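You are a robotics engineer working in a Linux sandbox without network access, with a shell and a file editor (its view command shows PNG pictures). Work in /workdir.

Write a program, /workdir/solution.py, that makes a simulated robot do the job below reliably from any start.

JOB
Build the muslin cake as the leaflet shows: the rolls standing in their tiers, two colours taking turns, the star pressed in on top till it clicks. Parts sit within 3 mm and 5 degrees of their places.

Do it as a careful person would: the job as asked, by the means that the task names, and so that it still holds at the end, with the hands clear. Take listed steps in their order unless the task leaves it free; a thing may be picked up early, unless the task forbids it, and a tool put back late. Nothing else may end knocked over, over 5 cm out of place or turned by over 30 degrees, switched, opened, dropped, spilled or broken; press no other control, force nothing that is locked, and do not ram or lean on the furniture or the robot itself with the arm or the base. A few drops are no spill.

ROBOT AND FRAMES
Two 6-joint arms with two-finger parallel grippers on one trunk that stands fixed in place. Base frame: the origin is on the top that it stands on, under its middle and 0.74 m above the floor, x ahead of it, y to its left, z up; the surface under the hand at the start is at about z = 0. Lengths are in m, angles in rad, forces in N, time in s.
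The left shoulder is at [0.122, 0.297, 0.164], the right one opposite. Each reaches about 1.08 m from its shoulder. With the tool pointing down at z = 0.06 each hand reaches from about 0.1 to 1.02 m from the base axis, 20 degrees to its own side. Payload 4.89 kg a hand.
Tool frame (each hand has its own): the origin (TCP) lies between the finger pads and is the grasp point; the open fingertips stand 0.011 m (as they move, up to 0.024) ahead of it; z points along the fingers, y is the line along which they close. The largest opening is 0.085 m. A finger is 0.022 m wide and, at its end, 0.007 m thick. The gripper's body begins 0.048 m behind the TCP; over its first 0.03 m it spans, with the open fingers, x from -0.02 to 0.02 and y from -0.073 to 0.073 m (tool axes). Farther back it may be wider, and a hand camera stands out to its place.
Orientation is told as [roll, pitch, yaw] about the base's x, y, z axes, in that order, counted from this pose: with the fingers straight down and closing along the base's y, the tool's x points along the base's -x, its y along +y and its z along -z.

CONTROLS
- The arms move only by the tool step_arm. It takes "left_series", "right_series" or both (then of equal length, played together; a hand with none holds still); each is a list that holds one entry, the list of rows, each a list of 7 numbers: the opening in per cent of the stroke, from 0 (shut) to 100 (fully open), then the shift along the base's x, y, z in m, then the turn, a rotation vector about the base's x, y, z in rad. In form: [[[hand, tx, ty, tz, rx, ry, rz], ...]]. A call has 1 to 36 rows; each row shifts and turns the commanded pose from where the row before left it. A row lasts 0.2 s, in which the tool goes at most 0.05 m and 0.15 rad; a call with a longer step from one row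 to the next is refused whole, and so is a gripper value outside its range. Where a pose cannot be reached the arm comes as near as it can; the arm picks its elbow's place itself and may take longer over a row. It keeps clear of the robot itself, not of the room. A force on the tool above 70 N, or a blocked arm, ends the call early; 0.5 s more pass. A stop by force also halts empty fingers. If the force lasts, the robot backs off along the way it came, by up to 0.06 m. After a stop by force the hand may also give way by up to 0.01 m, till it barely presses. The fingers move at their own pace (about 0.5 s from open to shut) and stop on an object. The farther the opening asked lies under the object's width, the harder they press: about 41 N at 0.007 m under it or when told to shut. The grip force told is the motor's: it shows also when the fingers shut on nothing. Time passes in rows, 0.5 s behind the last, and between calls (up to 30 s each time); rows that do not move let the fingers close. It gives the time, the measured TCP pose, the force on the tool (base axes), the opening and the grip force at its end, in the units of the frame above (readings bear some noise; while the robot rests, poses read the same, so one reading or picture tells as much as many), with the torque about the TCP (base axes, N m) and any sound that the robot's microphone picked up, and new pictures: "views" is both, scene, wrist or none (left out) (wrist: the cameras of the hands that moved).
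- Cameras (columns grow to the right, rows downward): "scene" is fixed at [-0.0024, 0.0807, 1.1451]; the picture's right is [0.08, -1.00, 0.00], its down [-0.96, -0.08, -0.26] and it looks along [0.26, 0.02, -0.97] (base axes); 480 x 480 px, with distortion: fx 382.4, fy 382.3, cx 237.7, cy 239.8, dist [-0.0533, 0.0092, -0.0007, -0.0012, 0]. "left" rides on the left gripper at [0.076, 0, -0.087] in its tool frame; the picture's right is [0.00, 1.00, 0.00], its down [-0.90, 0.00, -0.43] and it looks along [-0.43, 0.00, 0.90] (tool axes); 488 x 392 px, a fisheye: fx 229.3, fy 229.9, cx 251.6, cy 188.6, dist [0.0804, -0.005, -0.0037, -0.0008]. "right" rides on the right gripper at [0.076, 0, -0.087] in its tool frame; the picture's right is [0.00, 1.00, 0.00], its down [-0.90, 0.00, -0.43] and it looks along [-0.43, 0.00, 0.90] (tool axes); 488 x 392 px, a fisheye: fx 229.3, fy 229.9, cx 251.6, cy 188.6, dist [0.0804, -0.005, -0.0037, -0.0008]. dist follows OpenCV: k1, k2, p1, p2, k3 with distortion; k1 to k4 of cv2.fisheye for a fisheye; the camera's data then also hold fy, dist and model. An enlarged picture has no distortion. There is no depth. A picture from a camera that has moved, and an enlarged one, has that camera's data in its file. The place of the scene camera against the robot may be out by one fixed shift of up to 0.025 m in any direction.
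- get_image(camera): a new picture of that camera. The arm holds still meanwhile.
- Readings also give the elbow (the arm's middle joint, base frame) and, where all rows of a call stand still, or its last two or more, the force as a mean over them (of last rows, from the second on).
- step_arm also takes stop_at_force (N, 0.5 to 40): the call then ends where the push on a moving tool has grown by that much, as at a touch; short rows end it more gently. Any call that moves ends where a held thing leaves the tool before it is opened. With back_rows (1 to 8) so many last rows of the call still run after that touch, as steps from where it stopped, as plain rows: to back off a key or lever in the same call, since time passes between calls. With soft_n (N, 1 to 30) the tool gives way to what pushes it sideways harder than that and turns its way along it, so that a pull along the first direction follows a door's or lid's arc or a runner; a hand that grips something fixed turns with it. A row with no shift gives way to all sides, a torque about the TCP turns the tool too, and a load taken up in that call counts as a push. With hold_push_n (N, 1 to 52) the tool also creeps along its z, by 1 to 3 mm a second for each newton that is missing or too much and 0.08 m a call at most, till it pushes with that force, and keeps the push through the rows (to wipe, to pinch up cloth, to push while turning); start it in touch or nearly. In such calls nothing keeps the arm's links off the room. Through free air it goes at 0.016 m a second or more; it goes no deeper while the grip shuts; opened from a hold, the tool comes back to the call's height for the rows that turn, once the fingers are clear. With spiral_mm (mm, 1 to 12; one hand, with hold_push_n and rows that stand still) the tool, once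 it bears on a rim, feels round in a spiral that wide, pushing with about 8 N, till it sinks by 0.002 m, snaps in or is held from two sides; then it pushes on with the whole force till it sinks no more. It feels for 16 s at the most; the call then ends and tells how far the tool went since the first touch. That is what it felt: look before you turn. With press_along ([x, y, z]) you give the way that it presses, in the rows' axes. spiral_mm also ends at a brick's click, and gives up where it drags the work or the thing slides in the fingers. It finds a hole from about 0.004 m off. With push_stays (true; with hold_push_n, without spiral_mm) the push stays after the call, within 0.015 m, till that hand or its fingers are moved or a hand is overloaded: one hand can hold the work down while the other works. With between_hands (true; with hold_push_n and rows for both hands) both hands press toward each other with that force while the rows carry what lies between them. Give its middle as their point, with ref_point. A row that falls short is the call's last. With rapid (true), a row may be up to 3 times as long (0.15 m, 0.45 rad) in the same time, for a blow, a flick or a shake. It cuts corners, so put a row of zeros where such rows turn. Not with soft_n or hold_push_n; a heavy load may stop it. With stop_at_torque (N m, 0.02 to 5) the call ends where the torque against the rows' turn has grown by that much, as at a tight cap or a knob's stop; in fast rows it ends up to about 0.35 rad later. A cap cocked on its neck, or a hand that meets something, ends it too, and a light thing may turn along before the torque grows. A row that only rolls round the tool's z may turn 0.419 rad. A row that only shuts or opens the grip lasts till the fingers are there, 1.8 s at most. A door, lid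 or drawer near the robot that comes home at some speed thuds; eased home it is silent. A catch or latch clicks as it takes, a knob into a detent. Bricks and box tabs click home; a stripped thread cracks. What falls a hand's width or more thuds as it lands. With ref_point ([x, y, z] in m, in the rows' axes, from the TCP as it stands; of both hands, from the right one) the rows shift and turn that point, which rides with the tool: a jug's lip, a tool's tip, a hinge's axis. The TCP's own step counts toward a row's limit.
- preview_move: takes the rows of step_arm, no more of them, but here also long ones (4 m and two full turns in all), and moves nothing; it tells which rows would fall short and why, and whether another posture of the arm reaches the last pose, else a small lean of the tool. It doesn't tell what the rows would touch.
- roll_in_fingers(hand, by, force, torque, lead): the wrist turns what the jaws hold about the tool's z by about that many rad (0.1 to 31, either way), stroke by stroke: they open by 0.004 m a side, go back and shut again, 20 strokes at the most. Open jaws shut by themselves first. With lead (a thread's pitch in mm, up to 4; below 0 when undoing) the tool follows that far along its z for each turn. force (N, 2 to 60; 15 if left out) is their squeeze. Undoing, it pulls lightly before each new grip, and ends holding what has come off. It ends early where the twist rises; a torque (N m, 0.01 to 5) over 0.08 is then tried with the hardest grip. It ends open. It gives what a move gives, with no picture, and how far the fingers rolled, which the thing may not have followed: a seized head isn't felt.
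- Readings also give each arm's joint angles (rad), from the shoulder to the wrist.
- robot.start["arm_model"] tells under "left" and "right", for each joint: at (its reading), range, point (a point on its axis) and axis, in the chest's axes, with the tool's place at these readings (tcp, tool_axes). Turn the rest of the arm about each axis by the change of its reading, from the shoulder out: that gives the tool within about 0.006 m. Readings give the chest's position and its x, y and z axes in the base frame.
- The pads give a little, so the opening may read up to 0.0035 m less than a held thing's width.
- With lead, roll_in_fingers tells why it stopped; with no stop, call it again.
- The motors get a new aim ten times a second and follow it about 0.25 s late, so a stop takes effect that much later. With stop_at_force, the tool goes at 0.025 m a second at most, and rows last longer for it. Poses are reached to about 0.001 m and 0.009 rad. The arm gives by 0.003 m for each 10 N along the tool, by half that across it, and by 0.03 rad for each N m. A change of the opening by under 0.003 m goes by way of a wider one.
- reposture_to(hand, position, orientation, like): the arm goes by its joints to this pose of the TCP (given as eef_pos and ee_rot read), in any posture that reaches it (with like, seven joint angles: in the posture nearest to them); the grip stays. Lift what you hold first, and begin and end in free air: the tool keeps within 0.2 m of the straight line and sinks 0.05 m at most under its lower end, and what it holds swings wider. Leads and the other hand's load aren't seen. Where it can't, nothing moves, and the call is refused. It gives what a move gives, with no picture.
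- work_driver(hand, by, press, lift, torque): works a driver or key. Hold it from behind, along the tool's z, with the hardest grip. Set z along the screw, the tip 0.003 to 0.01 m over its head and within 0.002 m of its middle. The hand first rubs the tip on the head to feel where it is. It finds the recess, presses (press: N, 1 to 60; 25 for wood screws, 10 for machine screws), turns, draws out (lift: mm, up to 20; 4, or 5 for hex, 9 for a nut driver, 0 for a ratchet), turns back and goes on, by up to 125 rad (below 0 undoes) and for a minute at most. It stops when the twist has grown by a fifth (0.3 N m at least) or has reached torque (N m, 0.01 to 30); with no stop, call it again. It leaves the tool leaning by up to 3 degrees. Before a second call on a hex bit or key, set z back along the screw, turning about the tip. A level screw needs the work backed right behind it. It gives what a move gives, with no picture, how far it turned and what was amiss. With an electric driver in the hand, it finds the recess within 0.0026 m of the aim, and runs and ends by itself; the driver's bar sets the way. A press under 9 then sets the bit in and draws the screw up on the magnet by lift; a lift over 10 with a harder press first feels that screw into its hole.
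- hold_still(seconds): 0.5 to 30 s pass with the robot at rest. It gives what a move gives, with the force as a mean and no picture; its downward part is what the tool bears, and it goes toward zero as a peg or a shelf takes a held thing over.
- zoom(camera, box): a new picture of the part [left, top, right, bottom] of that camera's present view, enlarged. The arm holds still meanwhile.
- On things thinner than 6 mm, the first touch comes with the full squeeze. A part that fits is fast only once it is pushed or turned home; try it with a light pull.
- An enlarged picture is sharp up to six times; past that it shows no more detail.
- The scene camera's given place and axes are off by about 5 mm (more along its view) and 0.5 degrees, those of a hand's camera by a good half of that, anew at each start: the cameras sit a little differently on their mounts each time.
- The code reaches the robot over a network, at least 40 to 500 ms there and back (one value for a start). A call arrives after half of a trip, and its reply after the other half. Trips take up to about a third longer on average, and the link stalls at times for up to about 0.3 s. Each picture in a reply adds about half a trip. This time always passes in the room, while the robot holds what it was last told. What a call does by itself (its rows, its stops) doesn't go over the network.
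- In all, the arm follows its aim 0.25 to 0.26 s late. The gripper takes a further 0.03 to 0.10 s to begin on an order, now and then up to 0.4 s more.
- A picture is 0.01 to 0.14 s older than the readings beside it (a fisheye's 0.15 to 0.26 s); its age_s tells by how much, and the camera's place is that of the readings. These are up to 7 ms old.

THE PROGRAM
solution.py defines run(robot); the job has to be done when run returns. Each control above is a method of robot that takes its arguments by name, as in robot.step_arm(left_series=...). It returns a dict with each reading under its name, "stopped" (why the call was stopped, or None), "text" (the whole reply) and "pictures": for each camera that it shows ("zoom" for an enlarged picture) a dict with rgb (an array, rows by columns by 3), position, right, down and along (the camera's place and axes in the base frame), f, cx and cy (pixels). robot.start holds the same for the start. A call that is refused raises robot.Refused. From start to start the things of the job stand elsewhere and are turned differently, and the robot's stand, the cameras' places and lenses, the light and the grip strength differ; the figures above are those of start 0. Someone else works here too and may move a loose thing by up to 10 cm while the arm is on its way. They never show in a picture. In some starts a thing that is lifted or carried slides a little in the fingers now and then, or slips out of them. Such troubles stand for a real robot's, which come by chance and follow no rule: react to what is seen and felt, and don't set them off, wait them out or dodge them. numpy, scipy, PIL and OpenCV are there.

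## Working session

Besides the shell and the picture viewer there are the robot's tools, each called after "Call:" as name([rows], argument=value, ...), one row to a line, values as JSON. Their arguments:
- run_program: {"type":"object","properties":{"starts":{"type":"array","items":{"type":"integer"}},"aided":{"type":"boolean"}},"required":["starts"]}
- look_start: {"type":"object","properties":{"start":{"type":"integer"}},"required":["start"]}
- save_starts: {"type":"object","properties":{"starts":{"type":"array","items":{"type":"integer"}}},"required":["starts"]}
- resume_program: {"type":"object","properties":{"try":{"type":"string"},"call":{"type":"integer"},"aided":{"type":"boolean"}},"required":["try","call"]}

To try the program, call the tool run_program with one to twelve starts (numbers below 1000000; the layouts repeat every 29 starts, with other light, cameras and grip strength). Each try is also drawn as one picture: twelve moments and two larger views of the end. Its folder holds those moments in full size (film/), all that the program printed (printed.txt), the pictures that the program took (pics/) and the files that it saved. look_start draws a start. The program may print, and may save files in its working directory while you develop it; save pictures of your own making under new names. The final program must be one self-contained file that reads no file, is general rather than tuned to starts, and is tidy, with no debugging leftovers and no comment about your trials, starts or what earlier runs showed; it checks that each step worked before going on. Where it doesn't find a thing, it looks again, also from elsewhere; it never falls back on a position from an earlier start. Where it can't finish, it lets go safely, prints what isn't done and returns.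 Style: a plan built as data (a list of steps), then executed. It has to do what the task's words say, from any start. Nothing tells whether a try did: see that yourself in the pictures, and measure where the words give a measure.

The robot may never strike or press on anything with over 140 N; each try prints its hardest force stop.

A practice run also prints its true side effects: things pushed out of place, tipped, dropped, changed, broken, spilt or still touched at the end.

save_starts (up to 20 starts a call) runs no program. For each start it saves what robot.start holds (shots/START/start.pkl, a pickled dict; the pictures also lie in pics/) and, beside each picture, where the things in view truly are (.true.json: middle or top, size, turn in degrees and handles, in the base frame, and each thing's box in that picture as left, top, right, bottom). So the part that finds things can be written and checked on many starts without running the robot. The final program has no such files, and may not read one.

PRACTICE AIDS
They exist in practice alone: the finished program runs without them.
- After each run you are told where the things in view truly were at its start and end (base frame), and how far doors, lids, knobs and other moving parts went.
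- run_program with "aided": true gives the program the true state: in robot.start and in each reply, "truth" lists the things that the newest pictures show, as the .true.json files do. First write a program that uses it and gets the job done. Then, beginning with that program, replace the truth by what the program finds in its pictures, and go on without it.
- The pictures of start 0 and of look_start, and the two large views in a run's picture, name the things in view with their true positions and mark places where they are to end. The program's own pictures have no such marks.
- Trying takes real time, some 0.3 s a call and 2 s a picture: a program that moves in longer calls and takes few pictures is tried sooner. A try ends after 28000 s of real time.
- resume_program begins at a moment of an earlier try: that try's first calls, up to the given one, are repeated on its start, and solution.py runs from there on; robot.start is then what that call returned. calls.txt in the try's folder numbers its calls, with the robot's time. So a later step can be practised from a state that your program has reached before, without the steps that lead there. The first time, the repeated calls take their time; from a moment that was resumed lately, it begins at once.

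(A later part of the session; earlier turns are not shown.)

```bash
cd /workdir && cat src/80_builder.py src/90_plan.py
```

```text
# -------------------------------------------------------------- the handwork

FINGER_ROOM, LET_GO, SQUEEZE = 0.014, 0.005, 0.008
HOVER, OVER_TABLE = 0.03, 0.004
OFF_CENTRE, LAST_GRIP = 0.004, 0.012
GOOD_SLACK = 0.012
RELAYS = 5
LEANS, LYING_LEANS = (0.0, 0.25, -0.25, 0.5, -0.5, 0.75, -0.7, 1.0), (1.0, 0.8, -0.55, -0.75)
IN_PLACE, NEAT = 0.003, 0.0013
SLIDES = (0.0, -0.005, -0.01, -0.015)

# Shifts in mm, outward and along the ring, with which a roll is tried past the post and then past the rim.
PAST_POST = [(2.5, 0), (4, 1.5), (4, -1.5), (5.5, 0), (5.5, 3), (5.5, -3)]
PAST_RIM = [-0.6, -1.4, -0.6, -2.2, -3.0]

# How a part is to be held (its axis so far off the pads' middle, the fingertips so deep) and where it goes.
Seat = namedtuple("Seat", "foot yaw offset depth")
Move = namedtuple("Move", "merit arm parking grip seat")


def grip_width(thing):
    """The width of what the fingers close on. A lying star is taken by two of its points."""
    if thing.shape is STAR:
        return STAR.thickness if thing.upright else STAR.span
    return 2 * (thing.shape.post if isinstance(thing.shape, Tray) else thing.shape.radius)


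def grip_top(shape):
    """Height of the upper end of what the fingers close on."""
    return shape.post_top if isinstance(shape, Tray) else shape.height


def hand_on(thing, yaw, lean, offset, depth):
    """The pose in which the hand holds a part."""
    pad = min(depth / 2, 0.011)
    pose = pose_with([offset, 0, fingertip(grip_width(thing)) - pad],
                     thing.along(grip_top(thing.shape) - depth + pad), yaw, lean)
    hand = carried(hand_balls(grip_width(thing)), pose)
    return pose.shifted(UP * max(0.0, OVER_TABLE - (hand[:, 2] - hand[:, 3]).min()))


def upright_pose(load, foot, yaw):
    """The pose in which the part in the hand stands upright with its foot there."""
    return pose_with(load.foot, foot, yaw, np.arctan2(load.axis[0], -load.axis[2]))


def resting_pose(load, spot, yaw):
    """The pose in which the part in the hand stands on a spot; or lies there, if the hand cannot lean so far."""
    pose = upright_pose(load, spot, yaw)
    if abs(pose.lean) < 1.1:
        return pose
    return pose_with(load.middle, spot + load.laid(0.0).middle[2] * UP, yaw, pose.lean - np.sign(pose.lean) * np.pi / 2)


class Builder:
    """Carries out the steps of the plan."""

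    def __init__(self, robot, plan):
        self.plan, self.troubles = plan, (Setback, robot.Refused, ValueError)
        self.room = Room(robot)
        self.lookout = Lookout(self.room)
        self.phase, self.workers = 0.0, self.room.arms
        self.move, self.failed_grips = None, []

    @property
    def tray(self):
        return [part for part in self.room.cake if isinstance(part.shape, Tray)][-1]

    @property
    def holding(self):
        return [arm for arm in self.room.arms if arm.load]

    @property
    def clicked(self):
        return any(sound in self.move.arm.heard for sound in ("snap", "click"))

    # ---- where things go

    def slot(self, tier, index):
        """The bearing of a place in a tier's ring, and the foot of a roll in it."""
        step = 2 * np.pi / tier.count
        snug = 0.0001 / tier.ring * ((tier.count - 2) / 2 - index) * (index < tier.count - 1)
        angle = self.phase + index * step + snug
        return angle, self.tray.along(tier.tray.floor) + tier.ring * heading(angle)

    def seats(self, step):
        """The ways to put a step's part in its place."""
        shape, tray = step.shape, self.tray
        if isinstance(shape, Tray):
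            return [Seat(tray.along(tray.shape.post_top), yaw, 0.0, shape.grip_depth) for yaw in np.arange(8) * np.pi / 4]
        if shape is STAR:
            return [Seat(tray.along(NARROW.post_top - STAR.peg), self.phase + side * np.pi / 2, 0.0, STAR.grip_depth)
                    for side in (1, -1)]
        angle, foot = self.slot(step.tier, step.index)
        if step.index == step.tier.count - 1:
            return [Seat(foot + (LAST_GRIP + 0.002) * UP, angle + turned, 0.0, LAST_GRIP) for turned in (0, np.pi)]
        return [Seat(foot, angle + np.radians(27) + turned, side * OFF_CENTRE, shape.grip_depth)
                for turned, side in ((0, 1), (np.pi, -1))]

    def goal(self, step):
        """The step's part as it is to stand in the cake."""
        foot = self.slot(step.tier, step.index)[1] if step.tier else self.seats(step)[0].foot
        return Thing(step.shape, step.colour, foot, UP, side=heading(self.phase + np.pi / 2))

    def approach(self, load, seat):
        """The poses from which the hand looks at the cake and from which it lowers the part into its seat."""
        over = max(part.top[2] for part in self.room.cake)
        final = upright_pose(load, seat.foot, seat.yaw)
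        entry = final.shifted((over + 0.016 - seat.foot[2]) * UP)
        ahead = 0.012 if isinstance(load.shape, Roll) else -0.004
        camera = self.tray.foot - ahead * heading(seat.yaw)
        viewing = pose_with(CAMERA, camera, seat.yaw, final.lean).at_height(entry.p[2] + 0.02)
        return viewing, entry, final

    # ---- choosing how

    def seat_slack(self, clearance, thing, seat):
        """The room that an arm has for putting a part in its seat."""
        standing = replace(thing, foot=seat.foot, axis=UP)
        pose = hand_on(standing, seat.yaw, 0.0, seat.offset, seat.depth)
        viewing, entry, final = self.approach(standing.seen_from(pose.p, pose.axes), seat)
        opening = grip_width(standing) + LET_GO
        return min(clearance(viewing, opening), clearance(entry, opening, NARROW_BERTH),
                   clearance(final, opening, -GOOD_SLACK))

    def room_for(self, arm, step, parkings=len(PARKINGS)):
        """The most room that an arm can have for putting a step's part in its place."""
        room, part = self.room, self.goal(step)
        clearances = [Clearance(room, arm, parking, grown=True) for parking in room.parkings(room.other(arm))[:parkings]]
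        return max(self.seat_slack(clearance, part, seat) for clearance in clearances for seat in self.seats(step))

    @staticmethod
    def grip_slack(clearance, thing, pose):
        opening = grip_width(thing) + FINGER_ROOM
        slack = clearance(pose, opening, NARROW_BERTH)
        for back in (0.03, 0.065) * bool(slack > -0.005):
            slack = min(slack, clearance(pose.backed(back), opening, NARROW_BERTH))
        return slack

    def grips(self, thing, offset, depth, leans):
        """Poses in which a part could be taken."""
        if thing.upright:
            yaws = bearing(thing.side) + np.array([0, np.pi]) if thing.shape is STAR else np.arange(24) * np.pi / 12
            return [hand_on(thing, yaw, lean, offset, depth) for yaw in yaws for lean in leans]
        holds = [(thing, STAR.point_depth)] if thing.shape is STAR else list(itertools.product(
            [thing, replace(thing, foot=thing.top, axis=-thing.axis)], [depth, 1.3 * depth]))
        return [hand_on(end, bearing(end.axis) + np.pi * (lean < 0), lean, 0.0, deep)
                for end, deep in holds for lean in leans]

    def handy(self, thing):
        """Whether one of the working arms could easily take a part: a standing one straight from above,
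        a lying one so that it can stand it up."""
        room = self.room
        poses = self.grips(thing, 0.0, thing.shape.grip_depth, [0.0] if thing.upright else LYING_LEANS)
        for arm in self.workers:
            clearance = Clearance(room, arm, room.parkings(room.other(arm))[0], thing, grown=True)
            if any(self.grip_slack(clearance, thing, pose) > 0.004 and clearance(pose.shifted(0.2 * UP)) > 0
                   for pose in poses):
                return True
        return False

    def tops_cake(self, arm):
        """Whether an arm can work from all sides over the finished cake."""
        room, over = self.room, self.room.cake[0].foot + 0.3 * UP
        clearance = Clearance(room, arm, room.parkings(room.other(arm))[0], grown=True)
        return all(any(clearance(Pose(over, yaw + turned), 0.04) > 0 for turned in (0, np.pi)) for yaw in (0, 1, 2))

    def direct_moves(self, clearance, parking, thing, step):
        """Ways for an arm to take a part straight from above and put it into the cake."""
        arm, grips = clearance.arm, {}
        for seat in self.seats(step) if thing.upright else ():
            slack = self.seat_slack(clearance, thing, seat)
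            if slack < -GIVES[1]:
                continue
            if seat.offset not in grips:
                grips[seat.offset] = [(self.grip_slack(clearance, thing, pose), pose)
                                      for pose in self.grips(thing, seat.offset, seat.depth, [0.0])]
            for room_to_grip, pose in grips[seat.offset]:
                if room_to_grip > 0:
                    effort = (0.001 * abs(wrap(pose.yaw - seat.yaw)) + 0.0005 * abs(wrap(pose.yaw - arm.pose.yaw))
                              + 0.004 * (arm is not self.lookout.arm) + 0.001 * (seat.offset < 0)
                              + 0.008 * (arm.links(pose.shifted(0.2 * UP)) is None))
                    yield Move(min(slack, room_to_grip, GOOD_SLACK) - effort, arm, parking, pose, seat)

    def relay_moves(self, clearance, parking, thing, step):
        """Ways for an arm to take a part somehow, so as to stand it on a handier spot.
        Right by an arm's foot the fingers may have to stop a little short."""
        spots = self.room.free_spots(clearance.arm, thing)[:40:2]
        if not any(self.handy(replace(thing, foot=spot, axis=UP)) for spot in spots):
            return
        guarded = any(apart(thing.middle, arm.base) < FOOT_GUARD + 0.005 for arm in self.room.arms)
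        poses = self.grips(thing, 0.0, thing.shape.grip_depth, LEANS if thing.upright else (*LYING_LEANS, 0.0))
        for pose, short in itertools.product(poses, (0.0, 0.005, 0.01) if guarded else (0.0,)):
            pose = pose.shifted(short * np.sign(pose.lean) * heading(pose.yaw))
            slack = self.grip_slack(clearance, thing, pose)
            lean = max(abs(pose.lean), abs(upright_pose(thing.seen_from(pose.p, pose.axes), thing.foot, 0.0).lean))
            if slack > -0.002:
                merit = min(slack, 0.02) - 0.012 * min(lean, np.pi - lean) - 1.5 * short
                yield Move(merit, clearance.arm, parking, pose, None)

    def discounted(self, move):
        """The move, with less merit for each time that the fingers did not get into a grip like its own."""
        alike = [grip for grip in self.failed_grips
                 if apart(grip.p, move.grip.p) < 0.02 and np.linalg.norm(turn_between(grip.axes, move.grip.axes)) < 0.3]
        return move._replace(merit=move.merit - 0.02 * len(alike))

    def moves(self, planner, things, step):
        """Parts with moves to make with them: a few good ones for each parking, the tight ones last."""
        room, tight = self.room, []
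        for number, thing in itertools.product(range(len(PARKINGS)), things):
            moves = []
            for arm in room.arms:
                parking = room.parkings(room.other(arm))[number]
                found = map(self.discounted, planner(Clearance(room, arm, parking, thing), parking, thing, step))
                moves += sorted(found, key=lambda move: -move.merit)[:12:3]
            for move in sorted(moves, key=lambda move: -move.merit):
                if move.merit > 0.002:
                    yield thing, move
                else:
                    tight.append((thing, move))
        yield from sorted(tight, key=lambda pair: -pair[1].merit)[:12]

    def workable(self, thing, move):
        """Parks the other arm for a move, and tells whether all the ways of that move are free."""
        room, arm = self.room, move.arm
        if not room.make_way(arm, move.parking):
            return False
        hover, load = self.hover(thing, move.grip), thing.seen_from(move.grip.p, move.grip.axes)
        if move.seat and not any(room.ways(arm, self.approach(load, move.seat)[0], hover, load, thing)):
            return False
        way = next(room.ways(arm, hover), None)
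        return way is not None and arm.allowed(way[::2] + straight(hover, move.grip, 0.01))

    def choose(self, step):
        """A part and a move with it: into the cake, else to a better spot, else out of the way of the part needed."""
        room = self.room
        things = [thing for thing in room.loose if thing.kind == (step.shape, step.colour)]
        things.sort(key=lambda thing: apart(thing.foot, self.tray.foot))
        self.workers = [arm for arm in room.arms if self.room_for(arm, step) > -GIVES[1]]

        def distance(other):
            gaps = [apart(other.middle, thing.middle) - 0.13 for thing in things]
            gaps += [apart(other.middle, arm.base) - 0.27 for arm in room.arms if other.tall]
            return min(gaps)

        others = sorted((other for other in room.loose if things and other not in things and distance(other) < 0),
                        key=distance)
        for planner, some in [(self.direct_moves, things), (self.relay_moves, things), (self.relay_moves, others)]:
            for thing, move in self.moves(planner, some, step):
                if self.workable(thing, move):
                    return thing, move
        raise Setback(f"no {step.colour} {step.shape.name} is in sight and reach")

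    # ---- taking and setting down

    @staticmethod
    def hover(thing, grip):
        """The pose on the way to a grip in which the fingertips are a little short of the part."""
        shape, along = thing.shape, grip.axes[:, 2]
        nearest = min((end - grip.p) @ along for end in (thing.foot, thing.top))
        nearest -= shape.radius * np.linalg.norm(np.cross(thing.axis, along)) * isinstance(shape, Roll)
        return grip.backed(fingertip(0.01) - nearest + HOVER)

    def measure(self, arm, thing, reach):
        """The part as the hand's camera shows it from where it is."""
        shape = thing.shape
        if isinstance(shape, Tray):
            view = self.room.zoom(arm, thing.along(shape.rim_top), shape.rim_out + reach + 0.004, thing)
            return fit_tray(view, thing, reach)
        if shape is STAR:
            found = fit_star([self.room.zoom(arm, thing.middle, 0.045, thing)], thing)
            alike = found and apart(found.foot, thing.foot) < reach and abs(np.dot(found.side, thing.side)) > 0.99
            return found if alike else None
        if not thing.upright:
            return thing
        return fit_roll(self.room.zoom(arm, thing.top, shape.radius + reach + 0.002, thing), thing, reach)

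    def take(self, thing, move):
        room, arm, width = self.room, move.arm, grip_width(thing)
        self.move, self.lookout.arm = move, arm
        arm.opening = round(width + FINGER_ROOM, 4)
        room.travel(arm, self.hover(thing, move.grip))
        found = self.measure(arm, thing, 0.012)
        if not found:
            thing.sure = False
< truncated lines 288-336 >
...     raise Setback(f"there is no free spot for the {arm.load}")

    # ---- the cake

    def shift_cake(self, found):
        shift = found.foot - self.tray.foot
        for part in self.room.cake:
            part.foot = part.foot + shift

    def sight_cake(self, arm):
        """Measures the uppermost tray anew and shifts the whole cake with it."""
        tray = self.tray
        view = self.room.zoom(arm, tray.along(tray.shape.post_top), tray.shape.rim_out + 0.008, tray)
        found = fit_tray(view, tray, 0.008)
        if not found:
            raise Setback("the cake is not where it was", tray.foot)
        self.shift_cake(found)

    def find_cake(self):
        """Looks for the uppermost tray in a wide circle round where it was."""
        tray = self.tray
        for arm in self.lookout.visit(tray.top, 0.33, 3, leans=(0.1, 0.3)):
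            view = View(self.room.zoom(arm, tray.top, 0.12 + tray.shape.rim_out).picture, arm.mount, arm.tint)
            shifts = itertools.product(*[np.linspace(-0.09, 0.09, 7)] * 2, [0])
            fits = (fit_tray(view, tray.moved(shift), 0.016) for shift in sorted(shifts, key=np.linalg.norm))
            found = next((fit for fit in fits if fit and fit.score > 0.6), None)
            if found:
                self.shift_cake(found)
                return

    def fetch(self, step):
        """Gets the step's part into a hand that can put it in its seat."""
        for _ in range(RELAYS):
            if not self.holding:
                self.take(*self.choose(step))
            if self.move.seat:
                return
            self.set_down(self.move.arm)
        raise Setback(f"no {step.colour} {step.shape.name} can be brought to the cake")

    def bring(self, step):
        """Holds the step's part over its place in the cake. Gives the arm and the part's seat."""
        self.fetch(step)
        arm, number = self.move.arm, [seat.yaw for seat in self.seats(step)].index(self.move.seat.yaw)
        self.room.travel(arm, self.approach(arm.load, self.seats(step)[number])[0])
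        self.sight_cake(arm)
        self.check_grip(arm)
        seat = self.seats(step)[number]
        if not arm.go(self.approach(arm.load, seat)[1], 0.02):
            raise Setback(f"the {arm.load} cannot be brought over its place")
        return arm, seat

    def check_grip(self, arm):
        """Measures how the part sits in the fingers; it may have slid down in them."""
        held, shape = arm.held, arm.load.shape
        if isinstance(shape, Roll):
            view = self.room.zoom(arm, held.along(shape.height - 0.005), shape.radius + 0.012, arm.load)
            found = fit_shifted_roll(view, held, SLIDES)
        elif isinstance(shape, Tray):
            view = self.room.zoom(arm, held.along(shape.rim_top - 0.005), shape.rim_out + 0.01, arm.load)
            fits = [fit_tray(view, held.moved(slide * held.axis), 0.004, freedoms=3, post=0.0) for slide in SLIDES]
            found = max(filter(None, fits), key=lambda fit: fit.score, default=None)
        else:
            view = View(self.room.zoom(arm, held.along(0.035), 0.05).picture, arm.mount, arm.tint)
            found = fit_shifted_star(view, held, arm.axes)
        if not found:
            raise Setback(f"the {held} has shifted in the fingers")
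        arm.load = found.seen_from(arm.p, arm.axes)

    @staticmethod
    def lowerings(arm, seat, edge, goal, shifts, tolerance):
        """Lowers the part in the hand past an edge towards a goal, both told as heights over its seat, and gives
        the height reached. Each further time it is lifted first and tried a little to the side."""
        final = upright_pose(arm.load, seat.foot, seat.yaw)

        def height():
            return arm.held.foot[2] - seat.foot[2]

        for number, shift in enumerate(shifts):
            above = final.shifted(shift + (max(edge, height() * (number > 0)) + 0.003) * UP)
            if above.p[2] > arm.p[2] + 0.002:
                arm.go(arm.pose.at_height(above.p[2]), 0.005)
            if arm.feel(above):
                arm.settle(above, arm.load.foot, tolerance)
            before = np.inf
            while goal + 0.003 < height() < min(before, edge) - 0.002 or before == np.inf:
                before = height()
                arm.slide((goal - before) * UP, 5)
            yield height()

    def lower(self, arm, seat, edge, goal, shifts, tolerance, enough):
        if not any(height < enough for height in self.lowerings(arm, seat, edge, goal, shifts, tolerance)):
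            raise Setback(f"the {arm.load} did not go down into its place")

    def shift_roll(self, arm, pose, load, by):
        """Takes hold again of the roll that the hand let go in this pose, and sets it a little aside."""
        if not arm.feel(pose):
            raise Setback(f"the fingers did not get down to the {load}", pose.p)
        arm.settle(pose, load.foot, 0.0005)
        arm.set_opening(grip_width(load) - SQUEEZE)
        arm.load = load
        arm.follow([arm.pose.shifted(by + 0.001 * UP)])
        arm.settle(pose.shifted(by), load.foot, 0.0004)
        self.release(arm)

    def leave(self, arm, step, play=np.zeros(3)):
        """Lets go of the step's part, and counts it to the cake if it shows in its place.
        If it is a little off in the direction in which it has play, it is set right first."""
        part, pose, load = self.goal(step), arm.pose, arm.load
        self.release(arm)
        found = self.measure(arm, part, 0.006)
        miss = (part.foot - found.foot) @ play if found else 0.0
        if abs(miss) > NEAT:
            self.shift_roll(arm, pose, load, miss * play)
            found = self.measure(arm, part, 0.006)
        if not found or apart(found.foot, part.foot) > IN_PLACE:
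            raise Setback(f"the {part} does not show in its place", part.foot)
        self.room.cake.append(part)

    # ---- the steps

    def check_feet(self, step):
        self.lookout.check_feet()

    def find_parts(self, step):
        room = self.room
        self.lookout.survey()
        if len(room.loose) < sum(count for *_, count in KIT):
            self.lookout.survey()
        room.cake = [thing for thing in room.loose if thing.shape is BOARD]
        room.loose = [thing for thing in room.loose if thing.shape is not BOARD]
        if not room.cake:
            raise Setback("the board is not in sight")

    def shortfall(self, phase):
        """By how much the arms lack room, over all steps together, if the rings begin at this bearing."""
        room, lack, self.phase = self.room, 0.0, phase
        for step in filter(lambda each: each.shape, self.plan):
            lack += max(GOOD_SLACK - max(self.room_for(arm, step, 2) for arm in room.arms), 0.0)
            room.cake.append(self.goal(step))
        del room.cake[1:]
        return lack

    def turn_pattern(self, step):
        """Chooses where round the board the rings begin, so that an arm has room for every part."""
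        self.clear_hands()
        lacks = {}
        for phase in np.radians([180, 200, 160, 220, 260, 280, 320, 340, 20, 40, 80, 100]):
            lacks[phase] = self.shortfall(phase - 0.06) + self.shortfall(phase + 0.06)
            if not lacks[phase]:
                break
        self.phase = min(lacks, key=lacks.get)

    def gather(self, step):
        """Where the cake will stand in the way of a shoulder, moves the parts that it would cut off."""
        room = self.room
        if all(np.allclose(room.grown_span(arm), room.span(arm), atol=0.1) for arm in room.arms):
            return
        self.workers = list(filter(self.tops_cake, room.arms))
        for arm in self.holding:
            self.set_down(arm)
        for thing in sorted(room.loose, key=lambda thing: -apart(thing.foot, self.tray.foot)):
            moves = () if thing.upright and self.handy(thing) else self.moves(self.relay_moves, [thing], step)
            move = next((move for _, move in moves if self.workable(thing, move)), None)
            if move:
                self.take(thing, move)
                self.set_down(move.arm)

    def stand_roll(self, step):
        arm, seat = self.bring(step)
        tray, last = step.tier.tray, step.index == step.tier.count - 1
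        angle, _ = self.slot(step.tier, step.index)
        out, onward = heading(angle), heading(angle + np.pi / 2)
        tops, rim = (self.tray.along(z)[2] - seat.foot[2] for z in (tray.post_top + 0.003, tray.rim_top))
        aside = 0.0015 * onward * (step.index > 0 and not last)
        shifts = [aside + (a * out + b * onward) / 1000 for a, b in PAST_POST]
        self.lower(arm, seat, tops, rim + 0.005, shifts, 0.001, rim + 0.01)
        shifts = [a * out / 1000 for a in PAST_RIM]
        self.lower(arm, seat, rim, -0.002 * (not last), shifts, 0.0006, max(rim - 0.008, 0.003))
        self.leave(arm, step, onward * (not last))

    def stack_tier(self, step):
        arm, seat = self.bring(step)
        below = self.tray.shape
        self.lower(arm, seat, below.height - below.post_top, -0.002, search_pattern(0.0015), 0.0005, 0.004)
        self.leave(arm, step)

    def press_star(self, step):
        arm, seat = self.bring(step)
        arm.heard = ""
        heights = self.lowerings(arm, seat, STAR.peg, -0.005, search_pattern(0.001), 0.0005)
        if not any(self.clicked or height < STAR.peg / 3 for height in heights):
            raise Setback("the star did not go into the post")
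        if not self.clicked:
            arm.slide(-0.008 * UP, 15)
        if not self.clicked:
            self.release(arm)
            raise Setback("the star has not clicked yet", seat.foot)
        self.leave(arm, step)

    def clear_hands(self, step=None):
        for arm in self.room.arms:
            self.room.park(arm)

    # ---- setbacks

    def press_home(self, part):
        """Presses on a roll or the star with the fingertips; tells whether it is right down in its place."""
        arm, star = self.move.arm, part.shape is STAR
        arm.opening = 0.0 if star else 0.008
        touch = Pose(part.top + fingertip(arm.opening) * UP, self.move.seat.yaw)
        self.room.make_way(arm, self.move.parking)
        self.room.travel(arm, touch.shifted(HOVER * UP))
        arm.slide(-(HOVER + (0.012 if star else 0.003)) * UP, 25 if star else 10)
        home = self.clicked if star else arm.p[2] < touch.p[2] + IN_PLACE
        arm.go(touch.shifted(HOVER * UP), 0.02)
        return home

    def inspect(self, step):
        """Looks from elsewhere whether a part that left the hand over the cake stands in its place after all."""
        room, part, done = self.room, self.goal(step), False
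        room.cake.append(part)
        try:
            sights = (self.measure(arm, part, 0.02) for arm in self.lookout.visit(part.top, 0.22, 3))
            found = next(filter(None, sights), None)
            if found and apart(found.foot, part.foot) < 1.5 * IN_PLACE:
                done = isinstance(step.shape, Tray) or (step.shape is STAR and self.clicked) or self.press_home(found)
            elif found:
                room.loose.append(replace(found, sure=True))
        finally:
            if not done:
                room.cake.remove(part)
        return done

    def recover(self, step, place, tries, counted):
        """Gets the hands free of whatever they met and finds out how things stand now.
        Tells whether the step turns out to be done."""
        room = self.room
        for arm in room.arms:
            if arm.p[2] < 0.3:
                if not arm.load:
                    arm.set_opening(max(arm.opening, arm.width + LET_GO))
                arm.feel(arm.pose.backed(0.06))
        if place is not None and step.shape and apart(place, self.tray.foot) < BOARD.radius + 0.02:
            if self.holding:
                self.find_cake()
            elif self.move and self.move.seat and self.inspect(step):
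                return True
        if place is not None:
            self.lookout.look_round(place)
        for arm in self.holding * (tries > 1):
            self.set_down(arm)
        parts = room.loose + [arm.load for arm in self.holding]
        unknown = step.shape and all(part.kind != (step.shape, step.colour) for part in parts)
        if room.cake and (unknown or len(parts) < counted or tries == TRIES - 2):
            self.lookout.survey()
        return False

    def attempt(self, step):
        """Does a step, with a few more tries if it meets setbacks. Tells whether it is done."""
        place, counted = None, len(self.room.loose)
        for tries in range(TRIES):
            try:
                if not (tries and self.recover(step, place, tries, counted)):
                    step.action(self, step)
                return True
            except self.troubles as trouble:
                print(f"{step.words}: {trouble}")
                place = getattr(trouble, "place", None)
        return False

    def let_go(self):
        """Sets down what is in the hands, if need be straight below, and takes them clear."""
        for arm in self.holding:
            with suppress(*self.troubles):
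                self.set_down(arm)
        with suppress(*self.troubles):
            for arm in self.holding:
                arm.feel(arm.pose.at_height(0.02))
                self.release(arm)
            self.clear_hands()


# ------------------------------------------------------------------ the plan

TRIES = 6

Tier = namedtuple("Tier", "tray roll ring count colours")
Step = namedtuple("Step", "words action shape colour tier index", defaults=(None,) * 4)

TIERS = [Tier(BOARD, MUSLIN, 0.0454, 6, ("blue", "white")),
         Tier(WIDE, CLOTH, 0.0344, 6, ("yellow", "green")),
         Tier(NARROW, SOCK, 0.0243, 5, ("pink",))]


def make_plan():
    plan = [Step("look round the arms' feet", Builder.check_feet),
            Step("find the board and the parts", Builder.find_parts),
            Step("choose where the rings begin", Builder.turn_pattern),
            Step("move the parts that the cake would cut off", Builder.gather)]
    for tier in TIERS:
        if tier.tray is not BOARD:
            plan.append(Step(f"put the {tier.tray.name} on the peg", Builder.stack_tier, tier.tray, "wood"))
        for index, colour in zip(range(tier.count), itertools.cycle(tier.colours)):
            plan.append(Step(f"stand {tier.roll.name} {index + 1} ({colour}) in the {tier.tray.name}",
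                             Builder.stand_roll, tier.roll, colour, tier, index))
    return plan + [Step("press the star in", Builder.press_star, STAR, "gold"),
                   Step("take the hands clear", Builder.clear_hands)]


def run(robot):
    plan = make_plan()
    builder = Builder(robot, plan)
    for number, step in enumerate(plan):
        if not builder.attempt(step):
            builder.let_go()
            print("Not done: " + "; ".join(left.words for left in plan[number:]))
            return
    print("The cake is built.")
```

```bash
cd /workdir && sed -n 278,342p src/80_builder.py; cat src/15_parts.py; cat dev.py vw.py
```

```text
        return fit_roll(self.room.zoom(arm, thing.top, shape.radius + reach + 0.002, thing), thing, reach)

    def take(self, thing, move):
        room, arm, width = self.room, move.arm, grip_width(thing)
        self.move, self.lookout.arm = move, arm
        arm.opening = round(width + FINGER_ROOM, 4)
        room.travel(arm, self.hover(thing, move.grip))
        found = self.measure(arm, thing, 0.012)
        if not found:
            thing.sure = False
            raise Setback(f"the {thing} is not where it was", thing.middle)
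        shift = found.middle - thing.middle
        grip, thing.foot = move.grip.shifted(shift), thing.foot + shift
        near = self.hover(thing, grip).backed(0.004 - HOVER)
        arm.go(near, 0.02)
        arm.settle(near, np.zeros(3), 0.0008)
        if not arm.feel(arm.pose.shifted(grip.p - near.p)):
            if arm.reply["stopped"] or move.seat or np.linalg.norm(arm.p - grip.p) > 0.007:
                self.failed_grips.append(grip)
                raise Setback(f"the fingers did not get down to the {thing}", thing.middle)
        arm.set_opening(width - SQUEEZE)
        if abs(arm.width - width + 0.001) > 0.003:
            raise Setback(f"the fingers did not close on the {thing}", thing.middle)
        room.loose.remove(thing)
        if isinstance(thing.shape, Roll) and thing.axis @ arm.axes[:, 2] > 0:
            thing = replace(thing, foot=thing.top, axis=-thing.axis)
        load = thing.seen_from(arm.p, arm.axes)
        arm.load = replace(load, foot=load.foot * [1, 0, 1], axis=load.axis * [1, 0, 1] / np.hypot(*load.axis[::2]))
        if not arm.go(arm.pose.shifted(0.012 * UP), 0.01) or not arm.go(self.hover(thing, grip).shifted(0.012 * UP), 0.02):
            raise Setback(f"the {thing} could not be lifted")

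    def release(self, arm):
        """Opens the fingers a little and draws them back. Gives the part as it was left."""
        thing, arm.load = arm.held, None
        arm.set_opening(arm.opening + SQUEEZE + LET_GO)
        clear = self.hover(thing, arm.pose)
        arm.feel(clear.backed(0.004 - HOVER))
        arm.go(clear, 0.02)
        return thing

    def set_down(self, arm):
        """Puts the part in the hand on a free spot, if possible one from which it is easy to take."""
        room, clearance = self.room, Clearance(self.room, arm)
        opening = arm.opening + SQUEEZE + LET_GO
        spots, misses = room.free_spots(arm, arm.held), Counter()
        for choosy, spot in [(True, spot) for spot in spots[:40]] + [(False, spot) for spot in spots]:
            poses = [resting_pose(arm.load, spot, yaw) for yaw in arm.pose.yaw + np.arange(12) * np.pi / 6]
            poses = [pose for pose in poses if misses[choosy] < 12 and clearance(pose, opening, 0.008) > 0.001]
            for pose in sorted(poses, key=lambda pose: abs(wrap(pose.yaw - arm.pose.yaw)))[:4]:
                left = arm.load.held_in(pose.p, pose.axes)
                if clearance(self.hover(left, pose), opening) < 0.004 or (choosy and not self.handy(left)):
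                    continue
                if room.try_travel(arm, pose.shifted(0.03 * UP), GIVES[:1] if choosy else GIVES):
                    arm.feel(pose.shifted(-0.02 * UP))
                    self.release(arm)
                    room.loose.append(left)
                    return
                misses[choosy] += 1
        raise Setback(f"there is no free spot for the {arm.load}")

    # ---- the cake

    def shift_cake(self, found):
        shift = found.foot - self.tray.foot
        for part in self.room.cake:


# ---------------------------------------------------------------- the parts

Roll = namedtuple("Roll", "name radius height grip_depth")
Tray = namedtuple("Tray", "name radius height floor rim_in rim_out rim_top post post_top grip_depth")
Star = namedtuple("Star", "name radius height middle notch thickness span peg rest droop grip_depth point_depth")

MUSLIN = Roll("muslin", 0.022, 0.075, 0.024)
CLOTH = Roll("face cloth", 0.0165, 0.058, 0.022)
SOCK = Roll("sock", 0.0135, 0.044, 0.017)
BOARD = Tray("board", 0.096, 0.118, 0.024, 0.0685, 0.0715, 0.056, 0.0225, 0.1005, 0.024)
WIDE = Tray("wide tier", 0.0555, 0.0805, 0.0042, 0.052, 0.055, 0.03, 0.017, 0.0635, 0.024)
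NARROW = Tray("narrow tier", 0.0425, 0.05, 0.004, 0.0388, 0.0418, 0.0247, 0.01, 0.05, 0.024)
STAR = Star("star", 0.0253, 0.079, 0.0536, 0.0135, 0.01, 0.048, 0.013, 0.0066, 0.065, 0.038, 0.0284)
# Radius, lower and upper end of the star's peg, collar and stalk.
STEM = [(0.005, 0.0, 0.013), (0.009, 0.013, 0.017), (0.0038, 0.017, 0.04)]

KIT = [(BOARD, "wood", 1), (WIDE, "wood", 1), (NARROW, "wood", 1), (STAR, "gold", 1),
       (MUSLIN, "blue", 3), (MUSLIN, "white", 3), (CLOTH, "yellow", 3), (CLOTH, "green", 3),
       (SOCK, "pink", 5)]


@dataclass(eq=False)
class Thing:
    """A part in the room: the middle of its foot, the way its axis points and, of the star, the way its plate runs."""
    shape: tuple
    colour: str
    foot: np.ndarray
    axis: np.ndarray
    score: float = 0.0
    side: tuple = (1.0, 0.0, 0.0)
    sure: bool = False

    def __str__(self):
        return f"{self.colour} {self.shape.name}" if isinstance(self.shape, Roll) else self.shape.name

    def along(self, height):
        return self.foot + height * self.axis

    @property
    def middle(self):
        return self.along(STAR.middle if self.shape is STAR else self.shape.height / 2)

    @property
    def top(self):
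        return self.along(self.shape.height)

    @property
    def upright(self):
        return self.axis[2] > 0.8

    @property
    def tall(self):
        return self.top[2] > UNDER_SHOULDER

    @property
    def kind(self):
        return self.shape, self.colour

    def moved(self, by):
        return replace(self, foot=self.foot + by)

    def laid(self, angle):
        """The part lying on the table with its top towards this bearing. The star's collar props its foot up."""
        rest, droop = (STAR.rest, STAR.droop) if self.shape is STAR else (self.shape.radius, 0.0)
        laid = replace(self, axis=heading(angle) * np.cos(droop) - UP * np.sin(droop), side=heading(angle + np.pi / 2))
        return laid.moved(self.middle * [1, 1, 0] + rest * UP - laid.middle)

    def stood(self):
        """The part standing on the table where it is."""
        return replace(self, foot=self.middle * [1, 1, 0], axis=UP)

    def overlaps(self, other):
        return apart(self.middle, other.middle) < 0.8 * (self.shape.radius + other.shape.radius)

    def drums(self):
        """The cylinders (radius, top) that it is made of, from its foot up."""
        shape = self.shape
        if isinstance(shape, Tray):
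            return [(shape.radius, shape.floor), (shape.rim_out, shape.rim_top),
                    (shape.post, shape.post_top), (0.005, shape.height)]
        return [(shape.radius, shape.height)]

    def balls(self):
        """Its surface, roughly."""
        centres = np.vstack([circle(self.along(height), radius - 0.009, self.axis, 10)
                             for radius, top in self.drums()[:3] for height in (0.009, top - 0.009)])
        return np.c_[centres, np.full(len(centres), 0.01)]

    def seen_from(self, p, axes):
        """The same part in the frame that has this origin and these axes."""
        return replace(self, foot=(self.foot - p) @ axes, axis=self.axis @ axes, side=self.side @ axes)

    def held_in(self, p, axes):
        """The part, told in the frame that has this origin and these axes, as it stands in the room."""
        return replace(self, foot=p + axes @ self.foot, axis=axes @ self.axis, side=axes @ self.side)

    def pillars(self):
        """Upright cylinders (x, y, radius, top) that contain it."""
        shape = self.shape
        if self.upright:
            return [[*self.middle[:2], radius, self.foot[2] + top] for radius, top in self.drums()]
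        points = [self.along(share * shape.height) for share in (0.2, 0.5, 0.8)]
        return [[x, y, shape.radius + 0.002, z + shape.radius] for x, y, z in points]


# ---- development wrapper
import time, pickle, traceback
LOG=open('log.txt','w'); T0=time.process_time()
def log(*a,**k): print(*a,file=LOG,flush=True,**k)
def mm(v): return np.round(np.asarray(v,float)*1e3,1).tolist()
def show(x):
    if isinstance(x,Thing): return f"<{x} {mm(x.foot)} ax{np.round(np.degrees(x.axis[:2]),1).tolist()} s{x.score:.2f}>"
    if isinstance(x,Pose): return f"P({mm(x.p)},{x.yaw:.2f},{x.lean:.2f})"
    if isinstance(x,Move): return f"M({x.merit*1e3:.1f},{x.arm.name},park{mm(x.parking.p)},{show(x.grip)},{x.seat and (round(float(x.seat.yaw),2),x.seat.offset)})"
    if isinstance(x,(tuple,list)): return '('+', '.join(show(y) for y in x[:25])+')'
    if isinstance(x,np.ndarray): return str(mm(x))
    return str(x)[:60]
TRUTH=[[],None]
def true(t):
    if not isinstance(t,Thing) or not TRUTH[0]: return ''
    x=min(TRUTH[0],key=lambda x:np.linalg.norm(x['centre']-t.middle)+5*abs(x['size'][2]-t.shape.height)*0)
    d=t.middle-x['centre']; A=TRUTH[1]
    return f"T{mm(d)} cam{mm([d@heading(A),d@heading(A+np.pi/2)])} tilt {x['tilt']} yaw {x['yaw']}"+(f" {x['name']} {x['size']}" if t.shape is STAR or np.linalg.norm(d)>.01 else '')
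def trace(owner,name,args=()):
    f=owner[name] if isinstance(owner,dict) else getattr(owner,name)
    def g(*a,**k):
        t=time.process_time(); r=f(*a,**k); log(' ',name,*[show(a[i]) for i in args],'->',show(r),'%.1fs'%(time.process_time()-t),true(r or a[1]) if args else ''); return r
    if isinstance(owner,dict): owner[name]=g
    else: setattr(owner,name,g)
for n in ('fit_shifted_roll','fit_shifted_star','fit_roll','fit_tray','fit_star','fit_lying_roll','fit_mount'): trace(globals(),n,(1,))
trace(Builder,'choose')
_follow=Arm.follow
def follow(self,poses,**o):
    try: return _follow(self,poses,**o)
    finally:
        g=poses[-1]; r=self.reply
        log('    mv',NCALL[0],self.name[0],len(poses),show(g),'err',mm(self.p-g.p),np.round(turn_between(g.axes,self.axes)*1e3).astype(int).tolist(),'F',np.round(self.force,1).tolist(),'w',mm(self.width),'G%.0f'%r[self.name+'_grip_force'] if self.load else '',*o,(r['stopped'] or '').replace('the force on the tool changed by as much as was asked','F').split('; the commanded')[0],{k:v for k,v in r.items() if not k.startswith(('left','right','chest','stopped in')) and k not in('text','pictures','stopped','clock','truth')} or '', r['text'].replace('\n',' | ') if 'spiral_mm' in o else '')
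Arm.follow=follow
_attempt=Builder.attempt
def attempt(self,step):
    log('==',step.words,'clock',self.room.arms[0].reply.get('clock'),self.room.arms[1].reply.get('clock'),'cpu %.0f'%(time.process_time()-T0),'wall %.0f'%(time.time()-W0))
    r=_attempt(self,step)
    if step.action is Builder.turn_pattern: log('phase',self.phase)
    if step.shape is None: log('loose',*[show(t) for t in self.room.loose+self.room.cake],sep='\n   '); log('leaflets',self.room.leaflets,len(self.room.clutter))
    return r
Builder.attempt=attempt
_init=Setback.__init__
def init(self,*a): _init(self,*a); log('!! SETBACK',a)
Setback.__init__=init
PICS=[]
_view=Room.view
def view(self,arm,picture,without=None):
    v=_view(self,arm,picture,without); log('    pic',NCALL[0],arm.name,'zoom' if not v.fisheye else 'wide')
    PICS.append(dict(call=NCALL[0],arm=arm.name,pic=dict(picture,rgb=cv2.imencode('.png',picture['rgb'])[1]),mount=arm.mount,tint=arm.tint,robot=v.robot,parts=[(t.shape.name,t.colour,t.foot,t.axis) for t in v.parts],p=arm.p,axes=arm.axes,load=arm.load and (arm.load.shape.name,arm.load.colour,arm.load.foot,arm.load.axis),truth=TRUTH[0]))
    return v
Room.view=view
NCALL=[0]
class Counting:
    def __init__(self,r): self.r=r
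    def __getattr__(self,n):
        f=getattr(self.r,n)
        if n in('start','Refused'): return f
        def g(**k):
            NCALL[0]+=1; r=f(**k)
            if r.get('truth') is not None and r.get('pictures'): TRUTH[:]=[r['truth'] if isinstance(r['truth'],list) else r['truth']['things'],bearing(list(r['pictures'].values())[0]['along'])]
            if n=='preview_move' and 'short' in r['text']: log('    preview',r['text'][-230:])
            return r
        return g
_run=run
def run(robot):
    global W0; W0=time.time()
    try: _run(Counting(robot))
    except BaseException: log(traceback.format_exc()); print(traceback.format_exc()[-600:])
    import resource
    log('end cpu %.0f'%(time.process_time()-T0),'wall %.0f'%(time.time()-W0),'maxrss MB',resource.getrusage(resource.RUSAGE_SELF).ru_maxrss//1024)
    pickle.dump(PICS,open('views.pkl','wb'))
import pickle,sys,numpy as np,cv2
def load(run):
    D=pickle.load(open(f'/workdir/runs/{run}/views.pkl','rb'))
    for d in D: d['pic']['rgb']=cv2.imdecode(d['pic']['rgb'],1)
    return D
if __name__=='__main__':
    D={d['call']:d for d in load(sys.argv[1])}; ims=[]
    for c in sys.argv[3:]:
        im=D[int(c)]['pic']['rgb'][:,:,::-1].copy(); im=cv2.copyMakeBorder(im,0,488-im.shape[0],0,0,0); cv2.putText(im,c,(5,25),0,.8,(0,0,255),2); ims.append(im)
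    n=min(4,len(ims)); ims+=[ims[0]*0]*(-len(ims)%n); o=np.vstack([np.hstack(ims[i:i+n]) for i in range(0,len(ims),n)]); s=float(sys.argv[2])
    cv2.imwrite('/workdir/pics/a.png',cv2.resize(o,None,fx=s,fy=s,interpolation=cv2.INTER_AREA))
```

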